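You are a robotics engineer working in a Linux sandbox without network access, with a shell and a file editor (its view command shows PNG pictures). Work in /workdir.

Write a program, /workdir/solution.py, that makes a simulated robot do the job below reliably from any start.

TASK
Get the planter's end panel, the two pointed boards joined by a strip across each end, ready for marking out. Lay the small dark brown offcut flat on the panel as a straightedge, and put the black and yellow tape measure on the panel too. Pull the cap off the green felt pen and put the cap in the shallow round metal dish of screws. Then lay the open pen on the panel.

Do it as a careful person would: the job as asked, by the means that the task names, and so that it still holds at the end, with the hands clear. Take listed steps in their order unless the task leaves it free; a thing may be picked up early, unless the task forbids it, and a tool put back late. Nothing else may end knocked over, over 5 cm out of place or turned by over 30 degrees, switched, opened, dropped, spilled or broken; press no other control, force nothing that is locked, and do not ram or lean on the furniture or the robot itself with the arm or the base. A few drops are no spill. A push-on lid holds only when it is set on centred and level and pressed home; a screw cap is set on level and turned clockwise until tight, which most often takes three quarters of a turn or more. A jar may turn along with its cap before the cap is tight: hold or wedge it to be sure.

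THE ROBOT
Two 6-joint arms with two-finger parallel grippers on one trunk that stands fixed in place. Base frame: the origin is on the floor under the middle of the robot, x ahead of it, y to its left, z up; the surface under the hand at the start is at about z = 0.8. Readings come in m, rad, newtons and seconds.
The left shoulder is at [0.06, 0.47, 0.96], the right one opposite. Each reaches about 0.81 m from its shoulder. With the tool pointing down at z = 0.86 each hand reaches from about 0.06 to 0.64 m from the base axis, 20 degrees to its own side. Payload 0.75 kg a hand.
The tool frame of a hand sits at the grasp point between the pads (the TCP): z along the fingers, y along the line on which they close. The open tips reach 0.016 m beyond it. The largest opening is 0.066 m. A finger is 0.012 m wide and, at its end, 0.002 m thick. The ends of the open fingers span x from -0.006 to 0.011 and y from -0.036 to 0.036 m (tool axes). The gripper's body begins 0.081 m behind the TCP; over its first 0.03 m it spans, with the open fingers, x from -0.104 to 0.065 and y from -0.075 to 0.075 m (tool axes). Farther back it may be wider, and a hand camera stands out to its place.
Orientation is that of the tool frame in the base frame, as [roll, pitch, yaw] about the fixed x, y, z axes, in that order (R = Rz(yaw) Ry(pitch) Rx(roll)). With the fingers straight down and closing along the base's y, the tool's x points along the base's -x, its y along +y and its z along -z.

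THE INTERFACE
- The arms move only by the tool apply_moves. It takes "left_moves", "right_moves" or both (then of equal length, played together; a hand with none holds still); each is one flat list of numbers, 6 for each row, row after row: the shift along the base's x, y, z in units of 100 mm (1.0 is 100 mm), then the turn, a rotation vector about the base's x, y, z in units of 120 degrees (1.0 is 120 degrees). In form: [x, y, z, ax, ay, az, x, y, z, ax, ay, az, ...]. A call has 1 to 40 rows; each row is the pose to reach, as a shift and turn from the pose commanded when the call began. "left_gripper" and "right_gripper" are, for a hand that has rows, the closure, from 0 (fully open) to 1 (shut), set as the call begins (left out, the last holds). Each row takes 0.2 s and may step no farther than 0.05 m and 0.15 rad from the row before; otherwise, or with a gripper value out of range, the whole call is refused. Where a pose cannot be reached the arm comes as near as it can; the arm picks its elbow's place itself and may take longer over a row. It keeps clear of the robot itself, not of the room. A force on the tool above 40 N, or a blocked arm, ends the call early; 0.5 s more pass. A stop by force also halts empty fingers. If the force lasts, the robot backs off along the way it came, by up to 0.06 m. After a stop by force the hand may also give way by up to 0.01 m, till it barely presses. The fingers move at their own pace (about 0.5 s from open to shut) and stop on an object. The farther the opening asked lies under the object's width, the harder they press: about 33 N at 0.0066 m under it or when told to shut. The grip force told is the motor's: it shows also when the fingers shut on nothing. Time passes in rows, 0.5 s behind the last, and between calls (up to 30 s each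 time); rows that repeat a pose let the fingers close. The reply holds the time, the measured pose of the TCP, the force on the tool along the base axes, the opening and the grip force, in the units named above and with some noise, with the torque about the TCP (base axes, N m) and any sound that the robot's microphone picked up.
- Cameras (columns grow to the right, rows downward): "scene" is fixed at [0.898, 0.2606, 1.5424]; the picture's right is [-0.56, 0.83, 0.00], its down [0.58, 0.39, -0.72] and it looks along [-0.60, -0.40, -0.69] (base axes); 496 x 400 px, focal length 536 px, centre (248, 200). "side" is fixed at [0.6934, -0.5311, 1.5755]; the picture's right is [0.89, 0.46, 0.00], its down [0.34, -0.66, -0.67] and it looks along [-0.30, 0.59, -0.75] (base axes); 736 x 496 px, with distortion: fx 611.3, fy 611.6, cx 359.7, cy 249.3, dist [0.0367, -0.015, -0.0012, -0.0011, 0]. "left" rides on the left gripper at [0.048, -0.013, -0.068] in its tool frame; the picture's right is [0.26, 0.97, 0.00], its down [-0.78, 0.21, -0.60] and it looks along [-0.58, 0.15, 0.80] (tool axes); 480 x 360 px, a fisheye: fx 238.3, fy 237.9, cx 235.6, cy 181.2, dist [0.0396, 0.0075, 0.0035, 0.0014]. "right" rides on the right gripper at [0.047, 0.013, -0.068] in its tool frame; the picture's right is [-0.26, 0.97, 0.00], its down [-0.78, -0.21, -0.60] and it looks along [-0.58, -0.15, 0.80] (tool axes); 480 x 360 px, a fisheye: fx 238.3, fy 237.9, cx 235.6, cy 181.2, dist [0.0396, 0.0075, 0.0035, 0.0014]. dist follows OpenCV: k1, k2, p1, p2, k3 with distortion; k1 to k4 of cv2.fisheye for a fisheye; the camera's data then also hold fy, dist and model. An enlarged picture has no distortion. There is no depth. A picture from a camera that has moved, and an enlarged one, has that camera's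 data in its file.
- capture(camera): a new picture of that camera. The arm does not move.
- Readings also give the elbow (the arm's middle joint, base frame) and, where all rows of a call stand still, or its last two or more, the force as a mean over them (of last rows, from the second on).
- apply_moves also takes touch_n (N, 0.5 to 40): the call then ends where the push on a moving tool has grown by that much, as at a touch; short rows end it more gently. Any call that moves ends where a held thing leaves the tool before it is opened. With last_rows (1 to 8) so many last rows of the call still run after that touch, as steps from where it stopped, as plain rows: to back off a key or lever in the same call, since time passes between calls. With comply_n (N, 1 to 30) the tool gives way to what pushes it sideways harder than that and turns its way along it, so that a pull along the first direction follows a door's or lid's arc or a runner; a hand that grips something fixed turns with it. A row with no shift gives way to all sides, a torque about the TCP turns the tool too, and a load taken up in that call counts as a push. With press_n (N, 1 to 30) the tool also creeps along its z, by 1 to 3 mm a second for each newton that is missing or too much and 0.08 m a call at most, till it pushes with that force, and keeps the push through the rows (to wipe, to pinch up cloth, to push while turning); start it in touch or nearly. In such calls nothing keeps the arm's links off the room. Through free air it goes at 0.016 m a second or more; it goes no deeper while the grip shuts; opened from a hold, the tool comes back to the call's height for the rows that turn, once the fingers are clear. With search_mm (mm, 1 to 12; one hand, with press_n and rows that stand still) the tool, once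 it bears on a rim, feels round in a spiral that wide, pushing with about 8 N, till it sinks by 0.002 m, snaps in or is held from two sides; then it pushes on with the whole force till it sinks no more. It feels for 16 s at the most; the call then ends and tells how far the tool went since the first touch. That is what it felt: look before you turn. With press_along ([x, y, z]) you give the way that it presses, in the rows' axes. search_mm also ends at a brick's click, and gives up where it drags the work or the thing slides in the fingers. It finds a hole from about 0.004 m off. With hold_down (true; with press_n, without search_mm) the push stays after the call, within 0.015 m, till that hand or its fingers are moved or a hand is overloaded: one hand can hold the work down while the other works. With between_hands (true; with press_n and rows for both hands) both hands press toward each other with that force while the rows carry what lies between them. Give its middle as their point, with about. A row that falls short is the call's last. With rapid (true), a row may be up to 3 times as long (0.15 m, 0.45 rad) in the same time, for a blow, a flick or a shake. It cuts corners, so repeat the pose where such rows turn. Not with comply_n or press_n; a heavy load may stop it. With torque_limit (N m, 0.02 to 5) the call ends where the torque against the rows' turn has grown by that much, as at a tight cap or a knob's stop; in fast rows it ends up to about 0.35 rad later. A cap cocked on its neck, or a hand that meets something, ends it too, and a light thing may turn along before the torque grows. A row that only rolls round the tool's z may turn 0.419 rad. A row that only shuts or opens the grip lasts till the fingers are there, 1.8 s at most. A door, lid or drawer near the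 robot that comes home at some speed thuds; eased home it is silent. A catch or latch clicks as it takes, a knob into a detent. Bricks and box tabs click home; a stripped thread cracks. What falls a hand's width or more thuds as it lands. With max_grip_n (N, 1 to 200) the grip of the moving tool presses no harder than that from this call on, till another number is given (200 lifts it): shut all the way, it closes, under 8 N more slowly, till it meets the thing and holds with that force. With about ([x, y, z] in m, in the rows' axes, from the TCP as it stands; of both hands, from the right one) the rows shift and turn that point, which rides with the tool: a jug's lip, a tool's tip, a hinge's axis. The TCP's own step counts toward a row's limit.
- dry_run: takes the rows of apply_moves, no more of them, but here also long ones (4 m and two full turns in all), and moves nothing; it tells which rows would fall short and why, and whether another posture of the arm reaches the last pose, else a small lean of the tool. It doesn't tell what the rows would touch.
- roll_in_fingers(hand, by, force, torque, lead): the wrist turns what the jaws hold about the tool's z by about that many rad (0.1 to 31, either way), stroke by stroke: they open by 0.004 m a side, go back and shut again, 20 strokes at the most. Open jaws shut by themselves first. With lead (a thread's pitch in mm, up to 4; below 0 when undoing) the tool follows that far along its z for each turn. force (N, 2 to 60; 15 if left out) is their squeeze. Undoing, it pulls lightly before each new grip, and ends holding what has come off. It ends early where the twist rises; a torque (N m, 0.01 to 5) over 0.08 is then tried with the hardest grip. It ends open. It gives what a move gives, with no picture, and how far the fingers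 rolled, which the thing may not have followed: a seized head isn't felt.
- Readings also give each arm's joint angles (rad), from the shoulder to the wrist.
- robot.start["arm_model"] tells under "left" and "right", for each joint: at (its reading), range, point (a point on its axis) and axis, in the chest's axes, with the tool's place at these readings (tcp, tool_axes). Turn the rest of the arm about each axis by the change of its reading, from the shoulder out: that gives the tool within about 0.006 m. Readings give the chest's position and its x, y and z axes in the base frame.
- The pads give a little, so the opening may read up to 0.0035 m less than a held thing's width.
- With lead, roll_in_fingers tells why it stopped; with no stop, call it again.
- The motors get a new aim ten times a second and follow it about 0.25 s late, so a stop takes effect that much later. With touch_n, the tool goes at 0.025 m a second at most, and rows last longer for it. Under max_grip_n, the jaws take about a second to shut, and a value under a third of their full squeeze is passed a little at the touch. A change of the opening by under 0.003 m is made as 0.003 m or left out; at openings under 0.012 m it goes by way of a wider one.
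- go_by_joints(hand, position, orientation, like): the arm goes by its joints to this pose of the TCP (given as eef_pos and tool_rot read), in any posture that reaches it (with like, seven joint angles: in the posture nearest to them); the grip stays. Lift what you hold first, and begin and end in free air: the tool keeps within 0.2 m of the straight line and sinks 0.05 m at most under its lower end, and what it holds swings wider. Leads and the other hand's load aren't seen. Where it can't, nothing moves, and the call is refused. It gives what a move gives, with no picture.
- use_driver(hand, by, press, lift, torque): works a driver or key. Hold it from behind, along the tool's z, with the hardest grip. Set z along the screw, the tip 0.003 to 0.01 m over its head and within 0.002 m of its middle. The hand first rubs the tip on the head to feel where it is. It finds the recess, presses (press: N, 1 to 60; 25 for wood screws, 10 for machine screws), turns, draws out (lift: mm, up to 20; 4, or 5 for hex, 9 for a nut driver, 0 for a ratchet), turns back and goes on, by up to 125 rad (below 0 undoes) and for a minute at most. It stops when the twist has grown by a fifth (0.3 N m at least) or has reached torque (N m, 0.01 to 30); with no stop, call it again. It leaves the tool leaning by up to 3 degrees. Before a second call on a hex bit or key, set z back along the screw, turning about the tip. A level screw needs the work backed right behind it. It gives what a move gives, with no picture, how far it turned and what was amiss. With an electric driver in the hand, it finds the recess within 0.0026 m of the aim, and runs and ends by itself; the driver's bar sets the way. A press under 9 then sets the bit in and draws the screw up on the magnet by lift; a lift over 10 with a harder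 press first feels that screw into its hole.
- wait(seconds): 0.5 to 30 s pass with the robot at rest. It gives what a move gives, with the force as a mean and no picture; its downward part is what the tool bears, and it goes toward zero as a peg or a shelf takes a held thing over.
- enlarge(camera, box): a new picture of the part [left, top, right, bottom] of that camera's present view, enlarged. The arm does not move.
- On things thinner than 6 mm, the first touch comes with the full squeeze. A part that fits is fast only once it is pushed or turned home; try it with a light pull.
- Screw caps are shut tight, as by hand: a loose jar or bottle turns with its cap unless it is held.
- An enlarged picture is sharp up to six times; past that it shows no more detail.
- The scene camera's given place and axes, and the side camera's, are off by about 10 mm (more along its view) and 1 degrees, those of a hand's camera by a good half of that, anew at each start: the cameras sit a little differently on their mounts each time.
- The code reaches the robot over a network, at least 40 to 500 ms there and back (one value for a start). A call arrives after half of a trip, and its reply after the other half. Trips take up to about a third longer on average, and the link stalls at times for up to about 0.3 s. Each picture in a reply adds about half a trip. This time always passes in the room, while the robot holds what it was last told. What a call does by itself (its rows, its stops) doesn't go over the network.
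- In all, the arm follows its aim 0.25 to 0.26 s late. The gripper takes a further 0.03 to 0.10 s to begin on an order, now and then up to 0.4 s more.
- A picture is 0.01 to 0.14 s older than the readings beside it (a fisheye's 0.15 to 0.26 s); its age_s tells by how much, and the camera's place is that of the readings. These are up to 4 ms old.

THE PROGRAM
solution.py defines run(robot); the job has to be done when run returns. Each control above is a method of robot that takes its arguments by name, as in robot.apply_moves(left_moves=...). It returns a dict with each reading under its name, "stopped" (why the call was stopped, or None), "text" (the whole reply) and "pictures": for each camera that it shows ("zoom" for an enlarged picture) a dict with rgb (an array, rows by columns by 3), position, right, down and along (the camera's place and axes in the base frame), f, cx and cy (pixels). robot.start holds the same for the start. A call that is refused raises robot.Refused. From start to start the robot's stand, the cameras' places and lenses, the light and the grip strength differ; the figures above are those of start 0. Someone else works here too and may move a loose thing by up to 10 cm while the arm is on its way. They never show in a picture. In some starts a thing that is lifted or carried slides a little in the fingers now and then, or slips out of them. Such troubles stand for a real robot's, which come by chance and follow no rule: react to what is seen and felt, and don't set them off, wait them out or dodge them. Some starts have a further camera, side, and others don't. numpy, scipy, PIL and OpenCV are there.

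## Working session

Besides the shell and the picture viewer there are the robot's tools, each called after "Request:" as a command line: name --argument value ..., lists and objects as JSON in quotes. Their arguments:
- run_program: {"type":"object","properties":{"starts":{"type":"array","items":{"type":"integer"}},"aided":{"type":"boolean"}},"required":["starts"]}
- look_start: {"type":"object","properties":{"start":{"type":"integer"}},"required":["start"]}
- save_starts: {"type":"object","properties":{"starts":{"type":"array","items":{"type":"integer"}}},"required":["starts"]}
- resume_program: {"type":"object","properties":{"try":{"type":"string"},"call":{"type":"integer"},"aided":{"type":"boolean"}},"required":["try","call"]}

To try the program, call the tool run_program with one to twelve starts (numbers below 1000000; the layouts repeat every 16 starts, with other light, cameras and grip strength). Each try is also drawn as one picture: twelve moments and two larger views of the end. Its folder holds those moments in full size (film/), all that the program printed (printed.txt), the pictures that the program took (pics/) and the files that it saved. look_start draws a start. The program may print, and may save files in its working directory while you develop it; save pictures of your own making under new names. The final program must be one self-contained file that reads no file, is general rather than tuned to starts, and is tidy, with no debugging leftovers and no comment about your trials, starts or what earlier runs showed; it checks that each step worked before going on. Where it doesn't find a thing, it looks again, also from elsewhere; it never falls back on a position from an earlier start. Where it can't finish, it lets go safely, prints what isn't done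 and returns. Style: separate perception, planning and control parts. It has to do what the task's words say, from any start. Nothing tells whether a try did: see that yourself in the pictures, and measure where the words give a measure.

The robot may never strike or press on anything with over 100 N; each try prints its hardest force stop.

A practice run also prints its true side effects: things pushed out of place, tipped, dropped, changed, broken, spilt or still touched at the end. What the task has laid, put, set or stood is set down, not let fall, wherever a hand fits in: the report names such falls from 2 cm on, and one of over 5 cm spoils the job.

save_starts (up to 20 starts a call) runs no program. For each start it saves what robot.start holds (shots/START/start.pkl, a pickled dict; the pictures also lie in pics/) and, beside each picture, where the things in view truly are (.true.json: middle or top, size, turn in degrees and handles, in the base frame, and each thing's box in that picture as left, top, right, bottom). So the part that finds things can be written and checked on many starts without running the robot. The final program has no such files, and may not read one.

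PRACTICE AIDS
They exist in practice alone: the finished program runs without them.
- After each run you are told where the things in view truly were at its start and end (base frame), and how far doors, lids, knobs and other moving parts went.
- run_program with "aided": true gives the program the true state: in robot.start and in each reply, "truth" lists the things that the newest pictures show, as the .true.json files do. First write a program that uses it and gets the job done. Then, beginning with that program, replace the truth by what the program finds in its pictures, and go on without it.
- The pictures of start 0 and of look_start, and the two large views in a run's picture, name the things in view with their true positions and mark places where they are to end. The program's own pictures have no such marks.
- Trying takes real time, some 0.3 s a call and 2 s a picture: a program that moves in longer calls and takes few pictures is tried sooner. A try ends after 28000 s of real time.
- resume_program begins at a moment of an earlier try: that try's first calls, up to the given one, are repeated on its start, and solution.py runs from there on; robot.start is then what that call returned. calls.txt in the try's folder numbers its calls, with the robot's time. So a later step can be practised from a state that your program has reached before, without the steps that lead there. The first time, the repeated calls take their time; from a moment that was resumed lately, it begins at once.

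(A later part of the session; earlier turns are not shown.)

```bash
cd /workdir && cat src/25_scene* src/30_finding*
```

```text
# ======================================================================================
# Perception: what is known of the top
# ======================================================================================

class Terrain:
    """The height of everything on the top, with each solid widened by a margin."""

    GRID = Grid(WORK[0] - 0.15, WORK[1] + 0.15, 0.001)

    def __init__(self, solids, margin=0.0):
        self.map = np.full(self.GRID.shape, TOP, np.float32)
        for solid in sorted(solids, key=lambda solid: solid[:, 2].max()):
            outline = (solid[:, None, :2] + ring(margin, 12)).reshape(-1, 2)
            cells = np.round(self.GRID.index(outline)[:, ::-1]).astype(np.int32)
            cv2.fillConvexPoly(self.map, cv2.convexHull(cells), float(solid[:, 2].max()))

    def height(self, points):
        cells = np.clip(np.round(self.GRID.index(points)).astype(int), 0, np.array(self.GRID.shape) - 1)
        return self.map[cells[..., 0], cells[..., 1]]

    def gap(self, points):
        """How far the lowest of these points is over what lies under it."""
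        return float((points[:, 2] - self.height(points)).min())


class Scene:
    """The things of the job, the screws in the dish and other clutter."""

    def __init__(self):
        self.things, self.clutter = {}, []
        self.screws = np.zeros((0, 3))      # from the middle of the dish
        self.ground = []                    # outlines of things that have stood on the top

    def solids(self, without=None):
        solids = list(self.clutter)
        for name, thing in self.things.items():
            if name == "dish":
                inner, outer = ring(DISH_RADIUS - 0.003), ring(DISH_RADIUS)
                parts = [prism(np.r_[inner[[k - 1, k]], outer[[k - 1, k]]], 0, DISH_HEIGHT) for k in range(len(outer))]
                parts.append(prism(inner, 0, SCREWS_TOP))
                solids += [thing.middle + part for part in parts]
            elif name != without:
                solids += thing.solids
        return solids

    def floor(self, name):
        """What a thing may be lying on: the top, the panel and the bottom of the dish."""
        solids = []
        if name not in UNHANDLED and "panel" in self.things:
            solids += self.things["panel"].solids
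        if name not in UNHANDLED and "dish" in self.things:
            solids.append(self.things["dish"].middle + prism(ring(DISH_RADIUS), 0, DISH_FLOOR))
        return Terrain(solids, 0.002)

    def bears(self, points):
        """Whether these points are over the part of the top that is known to bear things."""
        border = ConvexHull(np.concatenate(self.ground)).equations
        return (points[:, :2] @ border[:, :2].T + border[:, 2]).max() < 0

    def in_place(self, name):
        """Whether the cap is in the dish, or another thing lies flat on the panel's boards."""
        thing = self.things[name]
        if name == "cap":
            offset = thing.middle - self.things["dish"].middle
            return np.hypot(*offset[:2]) < DISH_FLOOR_RADIUS and offset[2] < DISH_HEIGHT + CAP.width
        pose = inverse(self.things["panel"].pose) @ thing.pose
        outline = carry(pose, thing.shape.points)[:, :2]
        return ((outline > BAY[0] - 0.006).all() and (outline < BAY[1] + 0.006).all()
                and abs(pose[2, 3] - thing.shape.rest - BOARD) < 0.006)


# ======================================================================================
# Perception: finding things
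# ======================================================================================

def ramp(values, low, high):
    return np.clip((values - low) / (high - low), 0, 1)


@lru_cache(maxsize=40)
def likeness(view, colour):
    """How much each pixel looks like a material, from 0 to 1."""
    light, warm, green = np.moveaxis(view.tones(), -1, 0)
    if colour == "green":
        return ramp(green - 0.5 * warm, 0.05, 0.4)
    if colour == "black":
        return np.maximum(ramp(light, -0.4, -0.9) * ramp(warm, 0.22, 0.1), ramp(np.minimum(green, warm / 2), 0.12, 0.25))
    if colour == "pale wood":
        return ramp(warm, 0.03, 0.11)
    if colour == "card":
        return np.maximum(ramp(warm, 0.05, 0.2), ramp(light, -0.7, -1.2))
    if colour == "dark wood":
        return ramp(warm, 0.08, 0.2) * ramp(light, 0.1, -0.15) * ramp(blur(green - 0.1 * warm, 1.2), -0.008, -0.028)
    return 0.8 * ramp(blur(np.abs(warm + 0.05) + np.abs(green), 1.5), 0.3, 0.15)


@lru_cache(maxsize=40)
def contrasts(view):
    return view.tones() / np.float32([0.12, 0.06, 0.03])


def from_above(views, points, paint):
    """The mean over the views of what paint(view, pixels) makes of a grid of points, as layers."""
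    total, weights = 0.0, 0.01
    for view in views:
        weight = view.sees(points) * ramp(unit(view.eye - points)[..., 2], 0.35, 0.9) ** 2
        weight = (weight / (1 + view.grain(points) / 0.001))[..., None]
        total, weights = total + weight * np.dstack(paint(view, view.project(points))), weights + weight
    return np.moveaxis(total / weights, -1, 0).astype(np.float32)


def stencil(thing, cell):
    """What a thing at the origin looks like from above: its colour against a band round it, and its edges."""
    half = int(np.linalg.norm(thing.shape.points[:, :2], axis=1).max() / cell) + 12
    inside, edges = np.zeros((2 * half + 1,) * 2, np.uint8), np.zeros((2 * half + 1,) * 2, complex)
    for solid in thing.solids:
        cv2.fillConvexPoly(inside, cv2.convexHull(np.round(solid[:, 1::-1] / cell + half).astype(np.int32)), 1)
    rim = 2 if thing.shape.colour == "green" else int(0.01 / cell)
    band = grown(inside, 2 * rim) & ~grown(inside, rim)
    points, normals = edges_of(thing, 10 * UP)
    np.add.at(edges, tuple(np.round(points[:, :2].T / cell + half).astype(int)), (normals @ [1, 1j, 0]) ** 2 / len(points))
    return inside / inside.sum() - band / band.sum(), edges.real, edges.imag


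def guesses(shape, views, floor, area):
    """Poses of a shape lying on the floor, where its colour and its edges fit the pictures best."""
    def paint(view, pixels):
        down, across = np.gradient(blur(sample(contrasts(view), pixels), 0.8), axis=(0, 1))
        edges = ((down + 1j * across) ** 2).sum(axis=-1)
        edges *= (1.5 if shape.sharp else 0.3) / (np.abs(edges) + 0.1)
        return sample(likeness(view, shape.colour), pixels), edges.real, edges.imag

    grid = Grid(*area, 0.004 if shape.large else 0.002)
    body, rises = shape, [shape.parts[0][:, 2].max() * shape.sharp + shape.rest]
    if shape is CARTON:
        body, rises = replace(shape, parts=shape.parts[:1]), [0.0] + rises
    points = grid.points(floor.height(grid.points(0.0)))
    layers = np.mean([from_above(views, points + UP * rise, paint) for rise in rises], axis=0)
    yaws = np.radians([0] if shape is DISH else np.arange(0, 360, 3) if shape is PANEL else np.arange(0, 180, 5))
    scores = np.array([sum(cv2.filter2D(layer, -1, kernel, borderType=cv2.BORDER_REPLICATE)
                           for layer, kernel in zip(layers, stencil(Thing(body, level(0, 0, 0, yaw)), grid.cell)))
                       for yaw in yaws])
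    best, yaw = scores.max(axis=0), yaws[scores.argmax(axis=0)]
    cells = np.argwhere((best == ndimage.maximum_filter(best, 11)) & (best > max(0.08, 0.4 * best.max())))
    for cell in cells[np.argsort(-best[tuple(cells.T)])[:4]]:
        pose = level(*grid.place(cell, shape.rest), yaw[tuple(cell)])
        for height in np.unique(floor.height(carry(pose, shape.underside))):
            yield Thing(shape, shifted(pose, UP * height))


def edges_of(thing, eye):
    """Points on a thing's outline and upper edges as seen from eye, and the way out across the edge at each."""
    points, normals = [], []
    spacing = 0.008 if thing.shape.large else 0.0025
    for part, solid in zip(thing.shape.parts, thing.solids):
        sight = unit(solid.mean(axis=0) - eye)
        flat = (solid - eye) @ np.linalg.svd(sight[None])[2][1:].T / ((solid - eye) @ sight)[:, None]
        groups = [np.arange(len(part))]
        if thing.shape.sharp:
            groups.append(np.flatnonzero(part[:, 2] == part[:, 2].max()))
        for group in groups:
            loop = solid[group[cv2.convexHull(flat[group].astype(np.float32), returnPoints=False)[:, 0]]]
            sides = np.roll(loop, -1, axis=0) - loop
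            across = np.cross(unit(loop - eye), sides)
            lengths = np.linalg.norm(across, axis=1) + 1e-9
            across *= np.sign((across * (loop - loop.mean(axis=0))).sum()) / lengths[:, None]
            ends = np.cumsum(lengths)
            along = np.arange(spacing / 2, ends[-1], spacing)
            side = np.searchsorted(ends, along)
            points.append(loop[side] + sides[side] * (1 - (ends[side] - along) / lengths[side])[:, None])
            normals.append(across[side])
    points, normals = np.concatenate(points), np.concatenate(normals)
    shown = ~thing.hides(points, eye) if len(thing.shape.parts) > 1 else slice(None)
    return points[shown], normals[shown]


def measure(thing, view, reach):
    """For the edge points that a view shows: their places and normals, how far out the picture has the edge,
    how clearly it has it, and the uncertainty of that distance."""
    points, normals = edges_of(thing, view.eye)
    share = view.sees(points)
    points, normals, grain = points[share], normals[share], view.grain(points[share])
    if len(points) < 8:
        return None
    ticks = np.maximum(reach / 8, 0.6 * grain)[:, None] * np.arange(-15, 16)
    pixels = view.project(points[:, None] + ticks[..., None] * normals[:, None])
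    values = sample(contrasts(view) if thing.shape.sharp else likeness(view, thing.shape.colour), pixels)
    step = (values[:, :-4] + values[:, 1:-3] - values[:, 3:-1] - values[:, 4:]) / 2
    step = np.linalg.norm(step, axis=-1) if thing.shape.sharp else 5 * np.maximum(step, 0)
    step *= ndimage.minimum_filter1d(sample(view.clear, pixels), 5)[:, 2:-2]
    peak = (step[:, 1:-1] >= step[:, :-2]) & (step[:, 1:-1] > step[:, 2:])
    ticks, strength = ticks[:, 3:-3], (step / (step + 1))[:, 1:-1] * peak
    rows, best = np.arange(len(points)), (strength ** 2 * np.exp(-0.5 * (np.arange(-12, 13) / 8) ** 2)).argmax(axis=1)
    before, top, after = (step[rows, best + k] for k in range(3))
    fine = np.clip(0.5 * (after - before) / (2 * top - before - after + 1e-6), -0.5, 0.5)
    offsets = ticks[rows, best] + fine * (ticks[:, 1] - ticks[:, 0])
    return points, normals, offsets, strength[rows, best], np.hypot(0.0006, 0.8 * grain)


def best_views(thing, views, count=6):
    def worth(view):
        points = edges_of(thing, view.eye)[0]
        return (view.sees(points) * unit(view.eye - points)[:, 2] / (0.0005 + view.grain(points))).mean()

    return sorted(views, key=worth, reverse=True)[:count]


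SURE = 0.3                  # the support from which a thing counts as seen
RESTING = np.array([0.02, 0.02, 1e-5, 1e-5, 1e-5, 0.3])     # how far a fit may shift and turn a thing, in its own axes
LOOSE = np.array([0.02, 0.02, 0.005, 0.1, 0.1, 0.3])
HELD = np.array([0.01, 0.003, 0.01, 0.02, 0.2, 0.04])


def fit(thing, views, freedom, reach=0.008):
    """Moves a thing until its edges lie on those in the pictures."""
    first = thing.pose
    if thing.shape is DISH:
        freedom = np.r_[freedom[:5], 1e-5]
    for reach in np.geomspace(reach, 0.002, 7):
        found = [edges for edges in (measure(thing, view, reach) for view in views) if edges]
        if not found:
            break
        points, normals, offsets, strength, doubt = (np.concatenate(column) for column in zip(*found))
        slopes = np.c_[normals @ thing.pose[:3, :3], np.cross(points - thing.middle, normals) @ thing.pose[:3, :3]]
        slopes *= freedom
        gone = inverse(first) @ thing.pose
        gone, change = np.r_[gone[:3, 3], turn_of(gone)] / freedom, np.zeros(6)
        for scale in (1.0, 0.5, 0.25, 0.25):
            spread = doubt ** 2 + (scale * reach) ** 2
            weights = ramp(strength, 0.35, 0.7) / (1 + (offsets - slopes @ change) ** 2 / spread) ** 2
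            weights /= spread + 9 * doubt ** 2
            change = np.linalg.solve(slopes.T * weights @ slopes + np.eye(6), slopes.T * weights @ offsets - gone)
        change *= freedom
        thing = replace(thing, pose=thing.pose @ frame(change[:3], turn(change[3:])))
    return thing


def colour_of(thing, view, points, normals, doubt):
    """How far a view shows the thing's colour inside these edge points and, for a rod, no farther than its ends."""
    looks = likeness(view, thing.shape.colour)
    if thing.shape.colour != "green":
        return sample(looks, view.project(0.7 * points + 0.3 * points.mean(axis=0))).mean()
    axis = thing.pose[:3, 0]
    outward = normals @ axis / np.linalg.norm(np.cross(unit(points - view.eye), axis), axis=1)
    beyond = sample(looks, view.project(points + (0.002 + 3 * doubt[:, None]) * normals))
    ends = [(way * outward > 0.8) & (way * (points - thing.middle) @ axis > 0.7 * thing.shape.points[:, 0].max())
            for way in (1, -1)]
    spill = max(beyond[end].mean() if end.any() else 0 for end in ends)
    return sample(looks, view.project(points - 0.003 * normals)).mean() * (1 - spill)


def support(thing, views):
    """How well the pictures bear a thing out, from 0 to 1, and how many whole views of it they amount to."""
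    scores, shares, endwise = [], [], []
    for view in views:
        found = measure(thing, view, 0.002)
        if found is not None:
            points, normals, offsets, strength, doubt = found
            match = ramp(strength, 0.4, 0.6) * np.exp(-0.5 * (offsets / (1.5 * doubt)) ** 2)
            scores.append(match * colour_of(thing, view, points, normals, doubt))
            shares.append(len(points) / len(edges_of(thing, view.eye)[0]))
            endwise.append(np.abs(normals @ thing.pose[:3, 0]) > np.abs(normals @ thing.pose[:3, 1]))
    if not scores:
        return 0.0, 0.0
    scores, endwise = np.concatenate(scores), np.concatenate(endwise)
    groups = [group for group in (endwise, ~endwise) if group.sum() > 10 and thing.shape.colour != "green"]
    return min([scores.mean()] + [1.2 * scores[group].mean() for group in groups]), sum(shares)


def certainty(thing, views, enough=1.5):
    """The support for a thing, less where the pictures amount to fewer than enough whole views of it."""
    score, shown = support(thing, views)
    return score * min(shown / enough, 1)


def both_ways(thing):
    """A thing and, if its ends differ, the same turned end for end."""
    return [thing] + [replace(thing, pose=thing.pose @ level(0, 0, 0, np.pi))] * thing.shape.ends_differ


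def cap_first(pen, views):
    """The pen, turned end for end if the dark joint between cap and barrel shows on its other half."""
    joints = np.zeros(2)
    for view in views:
        across = unit(np.cross(view.eye - pen.middle, pen.pose[:3, 0]))
        axes = np.array([pen.pose[:3, 0], across, np.cross(pen.pose[:3, 0], across)])
        strip = corners(JOINT_AT + np.linspace(-0.007, 0.007, 29), (-0.002, 0, 0.002), (0.004,))
        points = pen.middle + np.array([strip, strip * [-1, 1, 1]]) @ axes
        if view.sees(points).all():
            light = sample(contrasts(view), view.project(points))[..., 0].reshape(2, -1, 3).mean(axis=2)
            joints += (np.minimum(light[:, :-12], light[:, 12:]) - light[:, 6:-6]).max(axis=1).clip(0)
    return both_ways(pen)[int(joints[1] > joints[0] + 0.5)]


def find(name, views, scene, near=None):
    """The thing of that name as the pictures show it, within reach of `near` or anywhere; or None."""
    floor, found = scene.floor(name), []
    for shape in SHAPES[name]:
        radius = 0.15 + np.abs(shape.points).max()
        area = WORK if near is None else np.clip([near[:2] - radius, near[:2] + radius], *WORK)
        for guess in guesses(shape, views, floor, area):
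            chosen = best_views(guess, views)
            for thing in both_ways(guess):
                flat = fit(thing, chosen, RESTING, 0.014 if shape is CARTON else 0.008)
                found.append((certainty(flat, chosen), flat))
                if name not in UNHANDLED:
                    loose = fit(flat, chosen, LOOSE)
                    found.append((0.85 * certainty(loose, chosen), loose))
    score, thing = max(found, key=lambda option: option[0], default=(0, None))
    if score < SURE:
        return None
    return replace(cap_first(thing, views) if thing.shape is PEN else thing, clarity=score)


def confirm(known, views, closely):
    """A thing fitted anew, or None if it is not there. Unless it is looked for closely, it may be out of sight."""
    views = [view for view in views if unit(view.eye - known.middle)[2] > 0.4 or closely]
    thing = fit(known, views, RESTING)
    score, shown = support(thing, views)
    if shown < 0.7 and not closely:
        return known
    if score < np.clip(0.7 * known.clarity, SURE, 0.45):
        return None
    return cap_first(thing, views) if thing.shape is PEN else thing


def confirm_held(held, tool, views):
    """Where the pictures show a thing that may have slid or swung between the fingers, in the tool's axes; or None."""
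    views, found = [view.unloaded() for view in views], []
    for swing, slide in itertools.product((0, -0.2, 0.2, -0.4, 0.4), (0, -0.015, 0.015)):
        guess = Thing(held.shape, tool @ frame(rotation=turn([0, swing, 0])) @ held.pose @ level(slide, 0, 0))
        thing = fit(guess, views, HELD)
        found.append((certainty(thing, views, 1.0) - 0.1 * abs(swing) - 3 * abs(slide), thing))
    score, thing = max(found, key=lambda option: option[0])
    return thing.moved(inverse(tool)) if score > 1.5 * SURE else None


def find_screws(views, dish):
    """Places on the bottom of the dish, from its middle, where the pictures are busiest."""
    def paint(view, pixels):
        light = sample(contrasts(view), pixels)[..., 0]
        return [blur(np.abs(light - blur(light, 3.0)), 1.0)]

    points = Grid(dish.middle - 0.05, dish.middle + 0.05, 0.001).points(TOP + DISH_FLOOR + 0.002)
    inside = np.linalg.norm((points - dish.middle)[..., :2], axis=-1) < DISH_FLOOR_RADIUS - 0.005
    busy = from_above(views, points, paint)[0][inside]
    return points[inside][busy > np.percentile(busy, 70)] - dish.middle


def find_clutter(views, scene):
    """Solids round all else that stands on the top: places in the air through which hardly a view shows the top."""
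    grid, tones = Grid(*WORK, 0.005), [view.tones() for view in views]
    standing, solids = Terrain(scene.solids(), 0.02).height(grid.points(TOP)) < TOP + 0.001, []
    for height in TOP + np.arange(0.02, 0.16, 0.02):
        points = grid.points(height)
        seen = np.array([view.sees(points) & (unit(view.eye - points)[..., 2] > 0.15) for view in views])
        light, warm, _ = np.moveaxis([sample(tone, view.project(points)) for view, tone in zip(views, tones)], -1, 0)
        count, tinted = seen.sum(axis=0), seen & (warm > 0.2)
        covered = (tinted | seen & (light < -0.6)).sum(axis=0)
        standing &= (count >= 3) & (covered >= 0.75 * count) & (tinted.sum(axis=0) >= 0.4 * count)
        labels, _ = ndimage.label(ndimage.binary_opening(standing, np.ones((4, 4))))
        standing = labels > 0
        for label in np.unique(labels)[1:]:
            cells = np.argwhere(grown(labels == label, 1))
            solids.append(grid.place(cells[ConvexHull(cells).vertices], height + 0.02))
    return solids
```

```bash
cd /workdir && cat src/40_planning*
```

```text
# ======================================================================================
# Planning
# ======================================================================================

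HOVER = 0.045               # a hand comes to a grasp or a place from this far above
CLEAR = 0.012               # height kept over everything on the way
PULL = 0.045                # how far the cap is drawn off
TAKE_AT = 0.042             # where the second hand holds the pen
LEANS = (0, 10, 18, 25, 30, 35, 40)
MARGINS = ((0.008, 0), (0.004, 2), (0.002, 4))      # room left round obstacles, and the cost of so little
HOMES = {"offcut": (-0.02, 0.054), "tape": (0.052, -0.060), "open pen": (-0.015, -0.008)}   # from the bay's middle


@dataclass(frozen=True, eq=False)
class Move:
    """A hand's pose for taking or leaving a thing, and how far its fingers are open there."""
    hand: str
    pose: np.ndarray
    opening: float
    cost: float = 0.0
    shift: tuple = (0.0, 0.0, 0.0)      # how far it goes on from there when it pushes


def strain(arm, pose):
    """How awkward a pose is for an arm: its stretch, the twist of its wrist, and a wrist that is nearly straight."""
    x, y, z = carry(pose, arm.wrist) - arm.shoulder
    stretch, bearing = math.hypot(x, y, z) / arm.span, math.atan2(y, x)
    twist = abs(wrapped(heading(-pose[:3, 0]) - bearing))
    if stretch > 0.955 or twist > 2.7 or math.hypot(x, y) < 0.17:
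        return np.inf
    slope = math.acos(stretch) - math.atan2(z, math.hypot(x, y))
    out, aside, up = pose[:3, 2] @ turn(UP * bearing)
    bend = 0.6 * abs(aside) - out * math.sin(slope) - up * math.cos(slope)
    if bend < 0.15:
        return np.inf
    return (max(stretch - 0.82, 0) / 0.08) ** 2 + (twist / 1.8) ** 4 + (max(0.4 - bend, 0) / 0.15) ** 2


def reaches(arm, *poses):
    return all(arm.joints_for(shifted(pose, UP * rise)) is not None for pose in poses for rise in (0, HOVER))


def cheapest(options):
    """What goes with the finite costs among (cost, ...) tuples, the cheapest first."""
    return sorted((option for option in options if option[0] < np.inf), key=lambda option: option[0])


def gripping(thing, spot, facing, lean):
    """The tool's pose that closes across a thing at a spot along it, facing along it or against it."""
    axes = pointing(np.degrees(heading(thing.pose[:3, 0] * facing)), lean)
    lowest = (hand_parts(0)[0] @ axes[2]).min()
    return frame(carry(thing.pose, [spot, 0, 0]) - UP * (thing.shape.bite + lowest), axes)


def held_in(tool, thing):
    """The thing in the tool's axes once the fingers have squared and centred it."""
    pose = inverse(tool) @ thing.pose
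    spot = carry(pose, [thing.shape.spot, 0, 0]) * [1, 0, 1]
    along = unit(pose[:3, 0] * [1, 0, 1])
    across = np.array([0, -np.sign(along[0]), 0])
    return Thing(thing.shape, frame(spot - along * thing.shape.spot, np.c_[along, across, np.cross(along, across)]))


def panel_places(panel, name, shape):
    """Places (cost, pose) that lie wholly on the boards between the strips, square with the panel."""
    away = 1 if panel.pose[0, 0] > 0 else -1
    home = BAY.mean(axis=0) + away * np.array(HOMES[name])
    places = []
    for quarter in range(4):
        outline = carry(level(0, 0, 0, quarter * np.pi / 2), shape.points)[:, :2]
        low, high = BAY[0] - outline.min(axis=0) + 0.01, BAY[1] - outline.max(axis=0) - 0.01
        for x, y in itertools.product(*[np.linspace(a, b, int((b - a) / 0.012) + 2) for a, b in zip(low, high)]):
            cost = (np.hypot(x - home[0], y - home[1]) / 0.025) ** 2 + 3 * (quarter % 2)
            places.append((cost, panel.pose @ level(x, y, BOARD + shape.rest, quarter * np.pi / 2)))
    return places


def dish_places(dish, screws):
    """Places (cost, pose) for the cap that keep the fingers over the rim, the farther from the screws the better."""
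    places = []
    for angle, radius, facing in itertools.product(np.radians(np.arange(0, 360, 10)), (0.0265, 0.013, 0), (1, -1)):
        pose = level(*dish.middle, angle) @ level(radius, 0, DISH_HEIGHT + CAP.bite + 0.002, facing * np.pi / 2)
        near = np.abs(carry(inverse(pose), dish.middle + screws)[:, :2]) - [0.0185, 0]
        crowd = np.exp(-(np.linalg.norm(np.maximum(near, 0), axis=1) / 0.008) ** 2).sum()
        places.append((100 * crowd / max(len(screws), 1), pose))
    return places


def spare_places(scene, shape, near):
    """Places (cost, pose) on the part of the top that has borne things, best close to `near` and pointing ahead."""
    steps, places = np.arange(-0.24, 0.25, 0.03), []
    for dx, dy, yaw in itertools.product(steps, 2 * steps, np.radians(np.arange(-180, 180, 30))):
        pose = level(near[0] + dx, near[1] + dy, TOP + shape.rest, yaw)
        if scene.bears(carry(pose, shape.points)):
            places.append(((np.hypot(dx, dy) / 0.05) ** 2 + 3 * yaw ** 2, pose))
    return places


def plan_place(arm, held, places, solids):
    """The best way for this hand to leave what it holds at one of the places, or None."""
    tools = [(cost, pose, pose @ inverse(held.pose)) for cost, pose in places]
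    options = cheapest((cost + strain(arm, tool), pose, tool) for cost, pose, tool in tools)
    opening, moves = min(held.shape.width + (0.004 if held.shape is CAP else 0.009), WIDEST), []
    for margin, risk in MARGINS:
        terrain = Terrain(solids, margin)
        for cost, pose, tool in options:
            if terrain.gap(carry(pose, held.shape.underside)) < -0.002:
                continue
            rise = max(-terrain.gap(carry(tool, hand_points(opening))), 0)
            if rise < held.shape.bite and reaches(arm, tool):
                moves.append(Move(arm.hand, shifted(tool, UP * rise), opening, cost + risk))
                break
    return min(moves, key=lambda move: move.cost, default=None)


def plan_grasp(arms, thing, solids, sequel, leans=LEANS, facings=(1, -1)):
    """The best way to take a thing, or None. sequel(arm, held) plans the move that follows."""
    tools = [(arm, lean, gripping(thing, thing.shape.spot, facing, lean))
             for arm in arms for facing in facings for lean in leans]
    options = cheapest((strain(arm, tool) + (lean / 30) ** 2, arm, tool) for arm, lean, tool in tools)
    sequels = [sequel(arm, held_in(tool, thing)) for _, arm, tool in options]
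    options = cheapest((cost + move.cost, arm, tool) for (cost, arm, tool), move in zip(options, sequels) if move)
    moves = []
    for (margin, risk), spare in zip(MARGINS, (0.022, 0.014, 0.008)):
        terrain, opening = Terrain(solids, margin), min(thing.shape.width + spare, WIDEST)
        for cost, arm, tool in options:
            rise = max(-terrain.gap(carry(tool, hand_points(opening))), 0)
            if rise < thing.shape.bite - 0.002 and reaches(arm, tool):
                moves.append(Move(arm.hand, shifted(tool, UP * rise), opening, cost + risk))
                break
    return min(moves, key=lambda move: move.cost, default=None)


def plan_push(arms, scene, name):
    """The best way to slide a thing with shut fingertips to where it can be grasped, or None."""
    thing, solids, ends = scene.things[name], scene.solids(name), []
    bare, wide, under = Terrain(solids), Terrain(solids, 0.008), carry(thing.pose, thing.shape.underside)
    for quarter, distance in itertools.product(range(4), (0.035, 0.055, 0.08)):
        shift = distance * turn(UP * (heading(thing.pose[:3, 0]) + quarter * np.pi / 2))[:, 0]
        gaps = [bare.gap(under + share * shift) for share in (0.25, 0.5, 0.75)] + [wide.gap(under + shift)]
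        if np.abs(gaps).max() < 0.003 and scene.bears(under + shift):
            grasp = plan_grasp(arms, thing.moved(frame(shift)), solids, lambda arm, _: Move(arm.hand, None, 0))
            ends.append((distance / 0.05 + (grasp.cost if grasp else 20), shift))
    options, foot = [], np.r_[thing.middle[:2], under[:, 2].min() + min(0.008, thing.shape.rest)]
    for (cost, shift), arm, swing, lean, aside in itertools.product(ends, arms, range(-60, 61, 20), LEANS,
                                                                    (0, -0.015, 0.015)):
        way, axes = unit(shift), pointing(np.degrees(heading(foot - arm.shoulder)) + swing, lean)
        tip = min(hand_parts(0)[0] @ axes.T, key=lambda corner: corner[2])
        tool = frame(foot + way * ((under - foot) @ way).min() + aside * np.cross(UP, way) - tip, axes)
        options.append((cost + strain(arm, tool) + (lean / 30) ** 2 + 200 * abs(aside), arm, tool, shift))
    others, itself = Terrain(solids, 0.004), Terrain(thing.solids, 0.005)
    for cost, arm, tool, shift in cheapest(options):
        backs = (shifted(tool, -back * unit(shift)) for back in np.arange(0.004, 0.06, 0.003))
        tool = next((pose for pose in backs if itself.gap(carry(pose, hand_points(0))) > 0), tool)
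        way = [shifted(tool, share * shift) for share in (0, 0.5, 1)]
        if all(others.gap(carry(pose, hand_points(0))) > 0 for pose in way) and reaches(arm, *way):
            return Move(arm.hand, tool, 0.0, cost, shift + 0.006 * unit(shift))
    return None


def taking(pen):
    """The second hand's pose on the barrel of a pen that is held out."""
    return gripping(Thing(BARREL, pen.pose), TAKE_AT, -1, 35)


def plan_handover(giver, taker, held, near, solids):
    """The pose in which one hand holds the pen out to the other, low and close to `near`, or None."""
    options, steps = [], np.arange(-0.21, 0.22, 0.03)
    towards = heading(taker.shoulder - giver.shoulder)
    for dx, dy, swing, roll in itertools.product(steps, steps, (-0.6, -0.3, 0, 0.3, 0.6), (0, -0.4, 0.4)):
        pen = level(near[0] + dx, near[1] + dy, TOP + 0.042, towards + swing) @ frame(rotation=turn([roll, 0, 0]))
        give = pen @ inverse(held.pose)
        cost = strain(giver, give) + (np.hypot(dx, dy) / 0.05) ** 2 + abs(roll)
        if cost < np.inf:
            take = taking(Thing(PEN, pen))
            options.append((cost + strain(taker, take), pen, give, take))
    terrain, shut, wide = Terrain(solids, 0.01), hand_points(CAP.width), hand_points(0.04)
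    for _, pen, give, take in cheapest(options):
        drawn = shifted(give, -PULL * pen[:3, 0])
        points = [carry(give, shut), carry(take, wide), carry(drawn, shut), carry(pen, PEN.underside)]
        if terrain.gap(np.concatenate(points)) > CLEAR and KDTree(points[0]).query(points[1])[0].min() > 0.03 \
                and reaches(giver, give, drawn) and reaches(taker, take):
            return give
    return None


def plan_viewpoint(arm, point, swing, solids):
    """A pose from which the hand's camera sees a point well, or None."""
    terrain = Terrain(solids, 0.02)
    for lean, distance in itertools.product((0, 10, 20, 30, 40), (0.21, 0.28)):
        axes = pointing(np.degrees(heading(point - arm.shoulder)) + swing, lean)
        pose = frame(point - axes @ (distance * unit(np.array([-0.42, 0, 1])) + arm.camera[:3, 3]), axes)
        if strain(arm, pose) < 3 and terrain.gap(carry(pose, hand_points(WIDEST))) > CLEAR and reaches(arm, pose):
            return pose
    return None


def straight_way(arm, joints, target, step):
    """Poses on the straight line to target, turned as an even change of the joints would turn the tool."""
    start, goal = arm.true_pose(joints), arm.joints_for(target)
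    if goal is None:
        raise Failure(f"the {arm.hand} hand cannot reach its goal")
    shift = (target - start)[:3, 3]
    swing = max(angle_between(start, target), np.abs(goal - joints).max())
    count = int(1.3 * max(np.linalg.norm(shift) / step, swing / 0.11)) + 1
    times = np.arange(1, count + 1) / count
    times -= 0.3 * np.sin(2 * np.pi * times) / (2 * np.pi)
    return [arm.within_reach(frame(start[:3, 3] + t * shift, arm.true_pose(joints + t * (goal - joints))[:3, :3]))
            for t in times]


def travelling_height(way, points, solids):
    """The least height of the TCP at which these points of the tool clear everything along the way."""
    terrain = Terrain(solids, 0.012)
    return max(pose[2, 3] + CLEAR - terrain.gap(carry(pose, points)) for pose in way)
```

```bash
cd /workdir && cat src/60_motion*
```

```text
# ======================================================================================
# Control: moving and looking
# ======================================================================================

class Body:
    """The robot, driven in true poses through the calibration."""

    def __init__(self, robot):
        self.robot, self.state = robot, robot.start
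        self.rig = Rig(robot.start)
        self.arms = self.rig.arms
        self.lead = {hand: np.zeros(6) for hand in HANDS}
        self.held = {}          # hand -> (name, thing in the tool's axes)

    def joints(self, hand):
        arm = self.arms[hand]
        rough = np.array(self.state[hand + "_joint angles"])[arm.JOINTS]
        fine = arm.solve(arm.read_pose(self.state), rough)
        return rough if fine is None else fine

    def pose(self, hand):
        return self.arms[hand].true_pose(self.joints(hand))

    def width(self, hand):
        return self.state[hand + "_width"]

    def rest(self, seconds=0.5):
        self.state = self.robot.wait(seconds=seconds)

    def view(self, camera, picture):
        view = self.rig.view(camera, picture, self.joints(camera) if camera in HANDS else None)
        view.robot = {hand: robot_parts(self.arms[hand], self.joints(hand), self.width(hand)) for hand in HANDS}
        view.loads = [solid for hand, (_, held) in self.held.items() for solid in held.moved(self.pose(hand)).solids]
        return view

    def look(self, camera):
        if camera in HANDS:
            self.rest(0.7)
        return self.view(camera, self.robot.capture(camera=camera)["pictures"][camera])

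    def zooms(self, point, radius):
        """Enlarged pictures of the ball round point from those fixed cameras that have it in view."""
        views = []
        for camera in self.rig.fixed:
            whole = self.rig.view(camera, self.robot.start["pictures"][camera])
            middle, size = whole.project(point), np.array(whole.rgb.shape[1::-1])
            if whole.shows(middle):
                half = max(radius / whole.grain(point), size[1] / 12)
                box = np.r_[np.maximum(middle - half, 0), np.minimum(middle + half, size)].astype(int).tolist()
                views.append(self.view(camera, self.robot.enlarge(camera=camera, box=box)["pictures"]["zoom"]))
        return views

    def play(self, hand, path, **options):
        """Runs through joint readings, each joint aimed ahead by what friction and weight take from it."""
        arm, lead, last = self.arms[hand], self.lead[hand], self.joints(hand)
        origin, rows = arm.chain(last + lead + arm.friction(last)[1])[0], [np.zeros(6)]
        for joints in path:
            slack, sag = arm.friction(joints)
            lead, last = np.clip(lead + 12 * (joints - last), -slack, slack), joints
            aim = arm.chain(joints + lead + sag)[0]
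            row = np.r_[(aim - origin)[:3, 3], turn_of(aim[:3, :3] @ origin[:3, :3].T)]
            count = int(max(np.linalg.norm((row - rows[-1]).reshape(2, 3), axis=1) / [0.048, 0.145])) + 1
            rows += list(np.linspace(rows[-1], row, count + 1)[1:])
        rows = np.array(rows[1:] + rows[-1:]) / np.repeat([0.1, np.radians(120)], 3)
        try:
            self.state = self.robot.apply_moves(**{hand + "_moves": rows.ravel().tolist()}, **options)
        except self.robot.Refused as refusal:
            raise Failure(f"a move of the {hand} hand was refused: {refusal}") from refusal
        if self.state["stopped"]:
            self.lead[hand] = np.zeros(6)
            raise Failure(f"the {hand} hand was stopped: {self.state['stopped']}")
        self.lead[hand] = np.clip(lead + last - self.joints(hand), -slack, slack)

    def follow(self, hand, poses):
        path = [self.joints(hand)]
        for pose in poses:
            path.append(self.arms[hand].joints_for(pose, path[-1]))
            if path[-1] is None:
                raise Failure(f"the {hand} hand has no way to its goal")
        self.play(hand, path[1:])

    def move(self, hand, target, step=0.03, within=0.003):
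        """Takes the hand straight to target and corrects it until it is within that distance."""
        way = straight_way(self.arms[hand], self.joints(hand), target, step)
        for first in range(0, len(way), 18):
            self.follow(hand, way[first:first + 18])
        for _ in range(4):
            pose = self.pose(hand)
            miss = np.linalg.norm((target - pose)[:3, 3])
            if miss > 0.04:
                raise Failure(f"the {hand} hand fell short of its goal")
            if miss < within and angle_between(pose, target) < 8 * within:
                break
            self.follow(hand, way[-1:])

    def raise_by(self, hand, rise, step=0.012):
        self.move(hand, self.arms[hand].within_reach(shifted(self.pose(hand), UP * rise)), step, 0.005)

    def lower(self, hand, target, beyond=0.0):
        """Lets the hand down from over target, step by step, until it meets something or is `beyond` past it."""
        floor = target[2, 3] - beyond
        if self.pose(hand)[2, 3] > target[2, 3] + 0.024:
            self.move(hand, shifted(target, UP * 0.02), 0.01, 0.004)
        free, stalls = [], 0
        for _ in range(20):
            height = self.pose(hand)[2, 3]
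            if height < floor + 0.0008:
                break
            step = min(0.004 if height > target[2, 3] + 0.006 else 0.0025, height - floor)
            self.follow(hand, [shifted(target, UP * (height - step - target[2, 3]))])
            push = self.state[hand + "_ft_force"][2]
            if height - self.pose(hand)[2, 3] > 0.5 * step:
                free, stalls = free + [push], 0
            else:
                stalls += 1
            if stalls and push > np.median(free[-4:] or [8.0]) + 4 or stalls == 4 or push > 22:
                break
        return self.pose(hand)[2, 3] - target[2, 3]

    def grip(self, hand, opening):
        self.play(hand, [self.joints(hand)], **{hand + "_gripper": float(np.clip(1 - opening / WIDEST, 0, 1))})
        return self.width(hand)
```

```bash
cd /workdir && cat src/70_job*
```

```text
# ======================================================================================
# Control: the job
# ======================================================================================

PARK = (0.30, 0.50, 1.05)
WAIT = (0.42, 0.36)
SURVEY = [(0.44, 0.32, 1.02, 0, 0), (0.48, 0.22, 0.96, 70, 0), (0.38, 0.18, 0.96, 0, 28),
          (0.42, 0.10, 0.97, -90, 25), (0.45, 0.10, 0.98, -20, 0), (0.36, 0.26, 0.95, -80, -8)]
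FREE_HEIGHT = TOP + 0.1     # an empty hand travels at least this high
MOVED = 0.007               # a thing that is seen farther off than this is searched for anew
MOST_STEPS, MOST_FAILURES = 45, 10
GOALS = {"offcut": "the offcut lying flat on the panel", "tape": "the tape measure on the panel",
         "cap": "the pen's cap in the dish", "open pen": "the open pen lying on the panel"}


def mirrored(hand, x, y, z, yaw=0.0, lean=0.0):
    """A pose given for the left hand, for either hand."""
    return frame((x, SIDE[hand] * y, z), pointing(SIDE[hand] * yaw, lean))


def other_than(hand):
    return HANDS[1 - HANDS.index(hand)]


class Job:
    def __init__(self, robot):
        self.body, self.scene = Body(robot), Scene()
        self.things, self.held = self.scene.things, self.body.held
        self.calibrated = False
        self.unsure = set()                 # things that must be searched for before they are used
        self.laid = set()                   # things that a hand has set down in their place

    # ---- moving ----

    def free_hands(self):
        return [hand for hand in HANDS if hand not in self.held]

    def holder(self, name):
        return next((hand for hand, (held, _) in self.held.items() if held == name), None)

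    def holds(self, hand, width):
        return -0.0045 < self.body.width(hand) - width < 0.004

    def check_holds(self):
        for hand, (name, thing) in self.held.items():
            if not self.holds(hand, thing.shape.width):
                raise Failure(f"the {name} has left the {hand} hand")

    def travel(self, hand, goal, within=0.003):
        """Up as far as needed, across, and down to the goal."""
        body, start = self.body, self.body.pose(hand)
        distance, angle = np.linalg.norm((goal - start)[:3, 3]), angle_between(goal, start)
        if distance < within and angle < 8 * within:
            return
        points, step, height = hand_points(round(body.width(hand), 3)), 0.035, FREE_HEIGHT * (distance > 0.08)
        if hand in self.held:
            load = self.held[hand][1]
            points, step, height = np.r_[points, carry(load.pose, load.shape.underside)], 0.02, 0.0
        if np.linalg.norm((goal - start)[:2, 3]) > 0.01 or angle > 0.15:
            way = [start] + straight_way(body.arms[hand], body.joints(hand), goal, 0.015)
            height = max(height, travelling_height(way, points, self.scene.solids()))
            if start[2, 3] < height - 0.004:
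                body.raise_by(hand, height - start[2, 3])
            if goal[2, 3] < height - 0.004:
                body.move(hand, body.arms[hand].within_reach(shifted(goal, UP * (height - goal[2, 3]))), step, 0.006)
                step = 0.012
        body.move(hand, goal, step, within)
        self.check_holds()

    def park(self, hand):
        pose = self.body.pose(hand)
        if hand in self.held:
            self.travel(hand, frame((WAIT[0], SIDE[hand] * WAIT[1], pose[2, 3]), pose[:3, :3]), 0.03)
        else:
            self.travel(hand, mirrored(hand, *PARK), 0.03)

    def bring(self, hand, goal, within=0.003):
        """Takes a hand to a goal after getting the other one out of its way."""
        other = other_than(hand)
        if other not in self.held or np.linalg.norm((self.body.pose(other) - goal)[:2, 3]) < 0.19:
            self.park(other)
        self.travel(hand, goal, within)

    # ---- looking ----

    def survey(self):
        """Pictures of the whole top from the fixed cameras and the free hands."""
        body = self.body
        for hand in HANDS:
            self.park(hand)
        for camera in body.rig.fixed:
            yield body.look(camera)
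        for hand in self.free_hands():
            body.grip(hand, WIDEST)
            for pose in (mirrored(hand, *pose) for pose in SURVEY):
                if body.arms[hand].joints_for(pose) is not None:
                    self.travel(hand, pose, 0.02)
                    yield body.look(hand)
            self.park(hand)

    def get_bearings(self):
        """Calibrates arms and cameras on the top, and finds everything on it."""
        rig, views = self.body.rig, []
        for view in self.survey():
            rig.add(view, 0.07 if sum(other.camera == view.camera for other in views) < 3 else 0.03)
            views.append(view)
        if rig.polish() > 0.002:
            raise Failure("the cameras could not be brought to agree")
        rig.balance()
        self.calibrated = True
        for name in (*UNHANDLED, "offcut", "tape", "pen"):
            self.unsure.add(name)
            if self.locate(name, views) and name != "pen":
                self.scene.ground.append(np.concatenate(self.things[name].solids)[:, :2])
        self.scene.clutter = find_clutter(views, self.scene)

    def look_at(self, point):
        """Pictures of a place from two sides by the hand best suited, and from the fixed cameras."""
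        arms, solids, views = self.body.arms, self.scene.solids(), []
        for hand in sorted(HANDS, key=lambda hand: (hand in self.held, np.linalg.norm(arms[hand].shoulder - point))):
            poses = [plan_viewpoint(arms[hand], point, swing, solids) for swing in (-35, 35, 0)]
            for pose in [pose for pose in poses if pose is not None][:2]:
                self.bring(hand, pose, 0.01)
                if hand not in self.held and self.body.width(hand) < WIDEST - 0.005:
                    self.body.grip(hand, WIDEST)
                views.append(self.body.look(hand))
            if views:
                break
        return views + self.body.zooms(point, 0.2)

    def forget(self, *names):
        for name in names:
            self.things.pop(name, None)
            self.unsure.discard(name)

    def locate(self, name, views, near=None, sure=SURE):
        """Finds a thing in pictures and notes its place, and whether the pen has its cap on."""
        thing = find(name, views, self.scene, near)
        if thing is None and name in ("cap", "open pen") and not self.held:
            whole = find("pen", views, self.scene, near)
            if whole is not None and whole.shape is PEN and whole.clarity > 2 * SURE:
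                self.forget("cap", "open pen")
                name, thing = "pen", whole
        if thing is None or thing.clarity < sure:
            return False
        if name == "pen" and thing.shape is BARREL:
            self.forget("pen")
            self.unsure.add("cap")
            name = "open pen"
        if name == "dish":
            self.scene.screws = find_screws(views, thing)
        self.things[name] = thing
        self.unsure.discard(name)
        return True

    def search(self, name, views=()):
        """Finds a thing anew: in the pictures at hand, by a look round its last place, or all over the top."""
        self.unsure.add(name)
        if name in self.things:
            point = np.r_[self.things[name].middle[:2], TOP]
            if len(views) > 1 and self.locate(name, views, point, 0.55):
                return views
            views = self.look_at(point)
            if self.locate(name, views, point):
                return views
        views = list(self.survey())
        if not self.locate(name, views):
            if name != "screw box":
                raise Failure(f"the {name} cannot be found")
            self.forget(name)
        self.scene.clutter = find_clutter(views, self.scene)
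        return views

    def notice(self, views, closely=None):
        """Checks all known things against new pictures, refitting the one named; tells whether any had moved."""
        moved = False
        for name, known in list(self.things.items()):
            if name in self.unsure or name not in self.things:
                continue
            thing = confirm(known, views, name == closely)
            if thing is None or distance_between(known, thing) > MOVED:
                self.search(name, views)
                moved |= name not in self.things or distance_between(known, self.things[name]) > MOVED / 2
            elif name == closely:
                self.things[name] = thing
        return moved

    def check_load(self, hand, views):
        """Looks how a thing sits in the hand; tells whether it has slid."""
        name, held = self.held[hand]
        seen = confirm_held(held, self.body.pose(hand), views)
        if seen is None or distance_between(held, held_in(np.eye(4), seen)) < 0.005:
            return False
        self.held[hand] = (name, held_in(np.eye(4), seen))
        return True

    # ---- handling ----

    def approach(self, plan, anchor, rise):
        """Brings a hand over the move that plan() gives, planning anew until the pictures from there show no change.
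        Returns the move as it follows from the last sight of the thing that it is anchored to."""
        for attempt in range(6):
            move = plan()
            hand, before, above = move.hand, self.things[anchor], shifted(move.pose, UP * rise)
            self.bring(hand, above)
            views = [self.body.look(hand)] + self.body.zooms(move.pose[:3, 3], 0.2)
            slid = hand in self.held and attempt < 3 and self.check_load(hand, views)
            if not self.notice(views, anchor) and not slid:
                self.bring(hand, above, 0.005)
                return replace(move, pose=self.things[anchor].pose @ inverse(before.pose) @ move.pose)
            if anchor not in self.things:
                break
        raise Failure(f"the {anchor} is not where it was thought to be")

    def middle_ground(self):
        """A place within easy reach of both hands, between the panel and the dish."""
        return (self.things["dish"].middle + self.things["panel"].middle) / 2

    def plan_leaving(self, arm, name, held, aside=False):
        if aside:
            places = spare_places(self.scene, held.shape, self.middle_ground())
        elif name == "cap":
            places = dish_places(self.things["dish"], self.scene.screws)
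        else:
            places = panel_places(self.things["panel"], name, held.shape)
        return plan_place(arm, held, places, self.scene.solids("pen" if name == "cap" and "pen" in self.things else name))

    def pick(self, name, sequel, **choices):
        """Takes a thing in a way that allows the move that sequel(arm, held) plans."""
        def plan():
            arms = [body.arms[hand] for hand in self.free_hands()]
            grasp = plan_grasp(arms, self.things[name], self.scene.solids(name), sequel, **choices)
            if grasp is None:
                raise Awkward(f"no hand can take the {name} as it lies")
            return grasp

        body = self.body
        grasp = self.approach(plan, name, HOVER)
        hand, shape = grasp.hand, self.things[name].shape
        body.grip(hand, grasp.opening)
        self.unsure.add(name)
        self.laid.discard(name)
        if body.lower(hand, grasp.pose, 0.003 if shape.colour == "green" else 0) > 0.55 * (shape.bite + shape.rest):
            raise Failure(f"the {hand} hand did not get round the {name}")
        body.grip(hand, 0)
        if not self.holds(hand, shape.width):
            raise Failure(f"the {hand} hand missed the {name}")
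        self.held[hand] = (name, held_in(body.pose(hand), self.things[name]))
        self.forget(name)
        body.raise_by(hand, 0.022, 0.008)
        self.check_holds()

    def let_go(self, hand):
        """Notes that what a hand held is now somewhere under it."""
        name, held = self.held.pop(hand)
        self.things[name] = held.moved(self.body.pose(hand))
        self.unsure.add(name)

    def release(self, hand, opening):
        self.let_go(hand)
        self.body.grip(hand, opening)
        self.body.raise_by(hand, 0.02, 0.006)
        self.body.raise_by(hand, 0.035)

    def place(self, name, aside=False):
        """Sets a held thing down in its place, or aside on the top."""
        def plan():
            move = self.plan_leaving(self.body.arms[hand], name, self.held[hand][1], aside)
            if move is None:
                raise Awkward(f"the {hand} hand has nowhere to put the {name}")
            return move

        hand, in_dish = self.holder(name), name == "cap" and not aside
        move = self.approach(plan, "dish" if in_dish else "panel", 0.028)
        self.body.lower(hand, move.pose, 0 if in_dish else 0.006)
        self.check_holds()
        self.laid.add(name)
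        self.release(hand, move.opening)

    def transfer(self, name, aside=False):
        if self.holder(name) is None:
            self.pick(name, lambda arm, held: self.plan_leaving(arm, name, held, aside))
        self.place(name, aside)

    def push(self, name):
        """Slides a thing that no hand can grasp to where one can."""
        def plan():
            move = plan_push([body.arms[hand] for hand in self.free_hands()], self.scene, name)
            if move is None:
                raise Awkward(f"the {name} can be neither taken nor slid")
            return move

        body = self.body
        move = self.approach(plan, name, HOVER + 0.01)
        body.grip(move.hand, 0)
        self.unsure.add(name)
        if body.lower(move.hand, move.pose) > 0.004:
            raise Failure(f"the {move.hand} hand did not get behind the {name}")
        body.move(move.hand, shifted(move.pose, move.shift), 0.004, 0.006)
        self.things[name] = self.things[name].moved(frame(move.shift))
        body.raise_by(move.hand, HOVER, 0.008)

    def plan_meeting(self, giver, held):
        taker, near = self.body.arms[other_than(giver.hand)], self.middle_ground() - [0.09, 0, 0]
        return plan_handover(giver, taker, held, near, self.scene.solids("pen"))

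    def take_pen(self):
        """Takes the pen by its cap, with a hand that can hold it out to the other and then reach the dish."""
        def sequel(arm, held):
            move = self.plan_leaving(arm, "cap", Thing(CAP, held.pose @ level(CAP_AT, 0, 0)))
            return move if move is not None and self.plan_meeting(arm, held) is not None else None

        self.pick("pen", sequel, leans=(25, 32), facings=(1,))

    def hold_out(self, giver, taker):
        """Holds the pen out with the second hand open before it; returns the pen as it is seen there."""
        body = self.body
        for _ in range(3):
            held = self.held[giver][1]
            give = self.plan_meeting(body.arms[giver], held)
            if give is None or abs(carry(held.pose, [PEN.spot, 0, 0])[0]) > 0.02:
                raise Awkward("the hands cannot meet at the pen")
            self.bring(giver, give)
            pen = held.moved(body.pose(giver))
            views = body.zooms(pen.middle, 0.2)
            if self.notice(views):
                continue
            self.bring(giver, give)
            body.grip(taker, 0.04)
            for offset in ((0, 0.045, -0.07), (0, 0, -0.045)):
                self.travel(taker, taking(pen) @ frame(offset))
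                views.append(body.look(taker))
            seen = confirm_held(held, body.pose(giver), views)
            if seen is None:
                raise Awkward("the pen is not seen in the hand")
            self.held[giver] = ("pen", held_in(np.eye(4), seen))
            if distance_between(held, seen) < 0.01:
                return seen.moved(body.pose(giver))
        raise Failure("the pen does not keep still in the hand")

    def uncap(self):
        """One hand holds the pen by its cap, the other takes the barrel, and the first draws the cap off."""
        body = self.body
        if self.holder("pen") is None:
            self.take_pen()
        giver = self.holder("pen")
        taker = other_than(giver)
        pen = self.hold_out(giver, taker)
        body.move(taker, taking(pen), 0.008, 0.0015)
        body.grip(taker, 0)
        if not self.holds(taker, BARREL.width):
            raise Failure("the second hand missed the pen")
        before = {hand: body.pose(hand) for hand in HANDS}
        with suppress(Failure):
            body.move(giver, shifted(before[giver], -PULL * pen.pose[:3, 0]), 0.004, 0.006)
        body.rest()
        drawn = sum(way * (body.pose(hand) - before[hand])[:3, 3] for hand, way in ((giver, -1), (taker, 1)))
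        keepers = [hand for hand in HANDS if self.holds(hand, PEN.width)]
        if len(keepers) == 2 and drawn @ pen.pose[:3, 0] > PULL / 2:
            self.held[giver] = ("cap", held_in(before[giver], Thing(CAP, pen.pose @ level(CAP_AT, 0, 0))))
            self.held[taker] = ("open pen", held_in(before[taker], Thing(BARREL, pen.pose @ level(BARREL_AT, 0, 0))))
            return
        if keepers == [taker]:
            self.held[taker] = (self.held.pop(giver)[0], held_in(before[taker], pen))
        raise (Awkward if len(keepers) == 1 else Failure)("the cap did not come off into the hand")

    # ---- the whole ----

    def undone(self):
        return [name for name in GOALS if name not in self.laid or name in self.unsure or name not in self.things
                or not self.scene.in_place(name)]

    def recover(self):
        """Notes what the hands have lost and takes the empty ones up and clear."""
        body = self.body
        body.rest(1.0)
        for hand, (_, held) in list(self.held.items()):
            if not self.holds(hand, held.shape.width):
                self.let_go(hand)
        for hand in self.free_hands():
            if body.pose(hand)[2, 3] < FREE_HEIGHT - 0.01:
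                if body.width(hand) > 0.003:
                    body.grip(hand, body.width(hand) + 0.008)
                body.raise_by(hand, FREE_HEIGHT - body.pose(hand)[2, 3])

    def make_way(self, name):
        """Changes how things lie when there is no plan for one of them."""
        self.recover()
        if self.holder(name) is None and name in GOALS and name not in self.unsure and self.scene.in_place(name):
            self.laid.add(name)
        elif self.held:
            self.place(name if self.holder(name) else next(iter(self.held.values()))[0], aside=True)
        elif name not in self.unsure:
            try:
                self.transfer(name, aside=True)
            except Awkward:
                if self.holder(name) is None:
                    self.push(name)

    def review(self):
        """A last look at everything, which leaves the hands clear; tells whether all is still in place."""
        self.notice(self.look_at(self.things["dish"].middle))
        for _ in range(3):
            for hand in HANDS:
                self.park(hand)
            if not self.notice([view for base in BASES for view in self.body.zooms(self.things[base].middle, 0.22)]):
                break
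        for hand in HANDS:
            self.park(hand)
        return not self.undone()

    def advance(self):
        """Does the next step; tells whether all is done."""
        if not self.calibrated:
            self.get_bearings()
        in_hand = [name for name in ("offcut", "tape", "pen", "cap") if self.holder(name)]
        name = next(iter(in_hand + self.undone()), None)
        if name == "cap" and "pen" in {*self.things, *self.unsure}:
            name = "pen"
        lost = [other for other in SHAPES if other in self.unsure and (other in self.things or other in (*BASES, name))]
        if lost:
            self.notice(self.search(lost[0]))
            return False
        if name is None:
            return self.review()
        try:
            self.uncap() if name == "pen" else self.transfer(name)
        except Awkward as awkward:
            print(f"{awkward}; making way")
            self.make_way(name)
        return False

    def give_up(self):
        """Sets down whatever is held, takes the hands away and tells what is not done."""
        with suppress(Failure):
            self.recover()
        for hand, (name, held) in list(self.held.items()):
            with suppress(Failure):
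                self.place(name, aside=True)
            if hand in self.held:
                with suppress(Failure):
                    pose = self.body.pose(hand)
                    drop = Terrain(self.scene.solids()).gap(np.concatenate(held.moved(pose).solids))
                    self.body.lower(hand, shifted(pose, -UP * drop), 0.01)
                with suppress(Failure):
                    self.release(hand, held.shape.width + 0.01)
        for hand in HANDS:
            with suppress(Failure):
                self.park(hand)
        print("Not done: " + ("; ".join(GOALS[name] for name in self.undone()) or "the last check"))

    def work(self):
        failures, troubled = 0, False
        for _ in range(MOST_STEPS):
            try:
                if troubled:
                    self.recover()
                troubled = False
                if self.advance():
                    print("Done: the panel is ready for marking out")
                    return
            except Failure as failure:
                print(f"{failure}; trying again")
                failures, troubled = failures + 1, True
                if failures == MOST_FAILURES:
                    break
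        self.give_up()


def run(robot):
    Job(robot).work()
```

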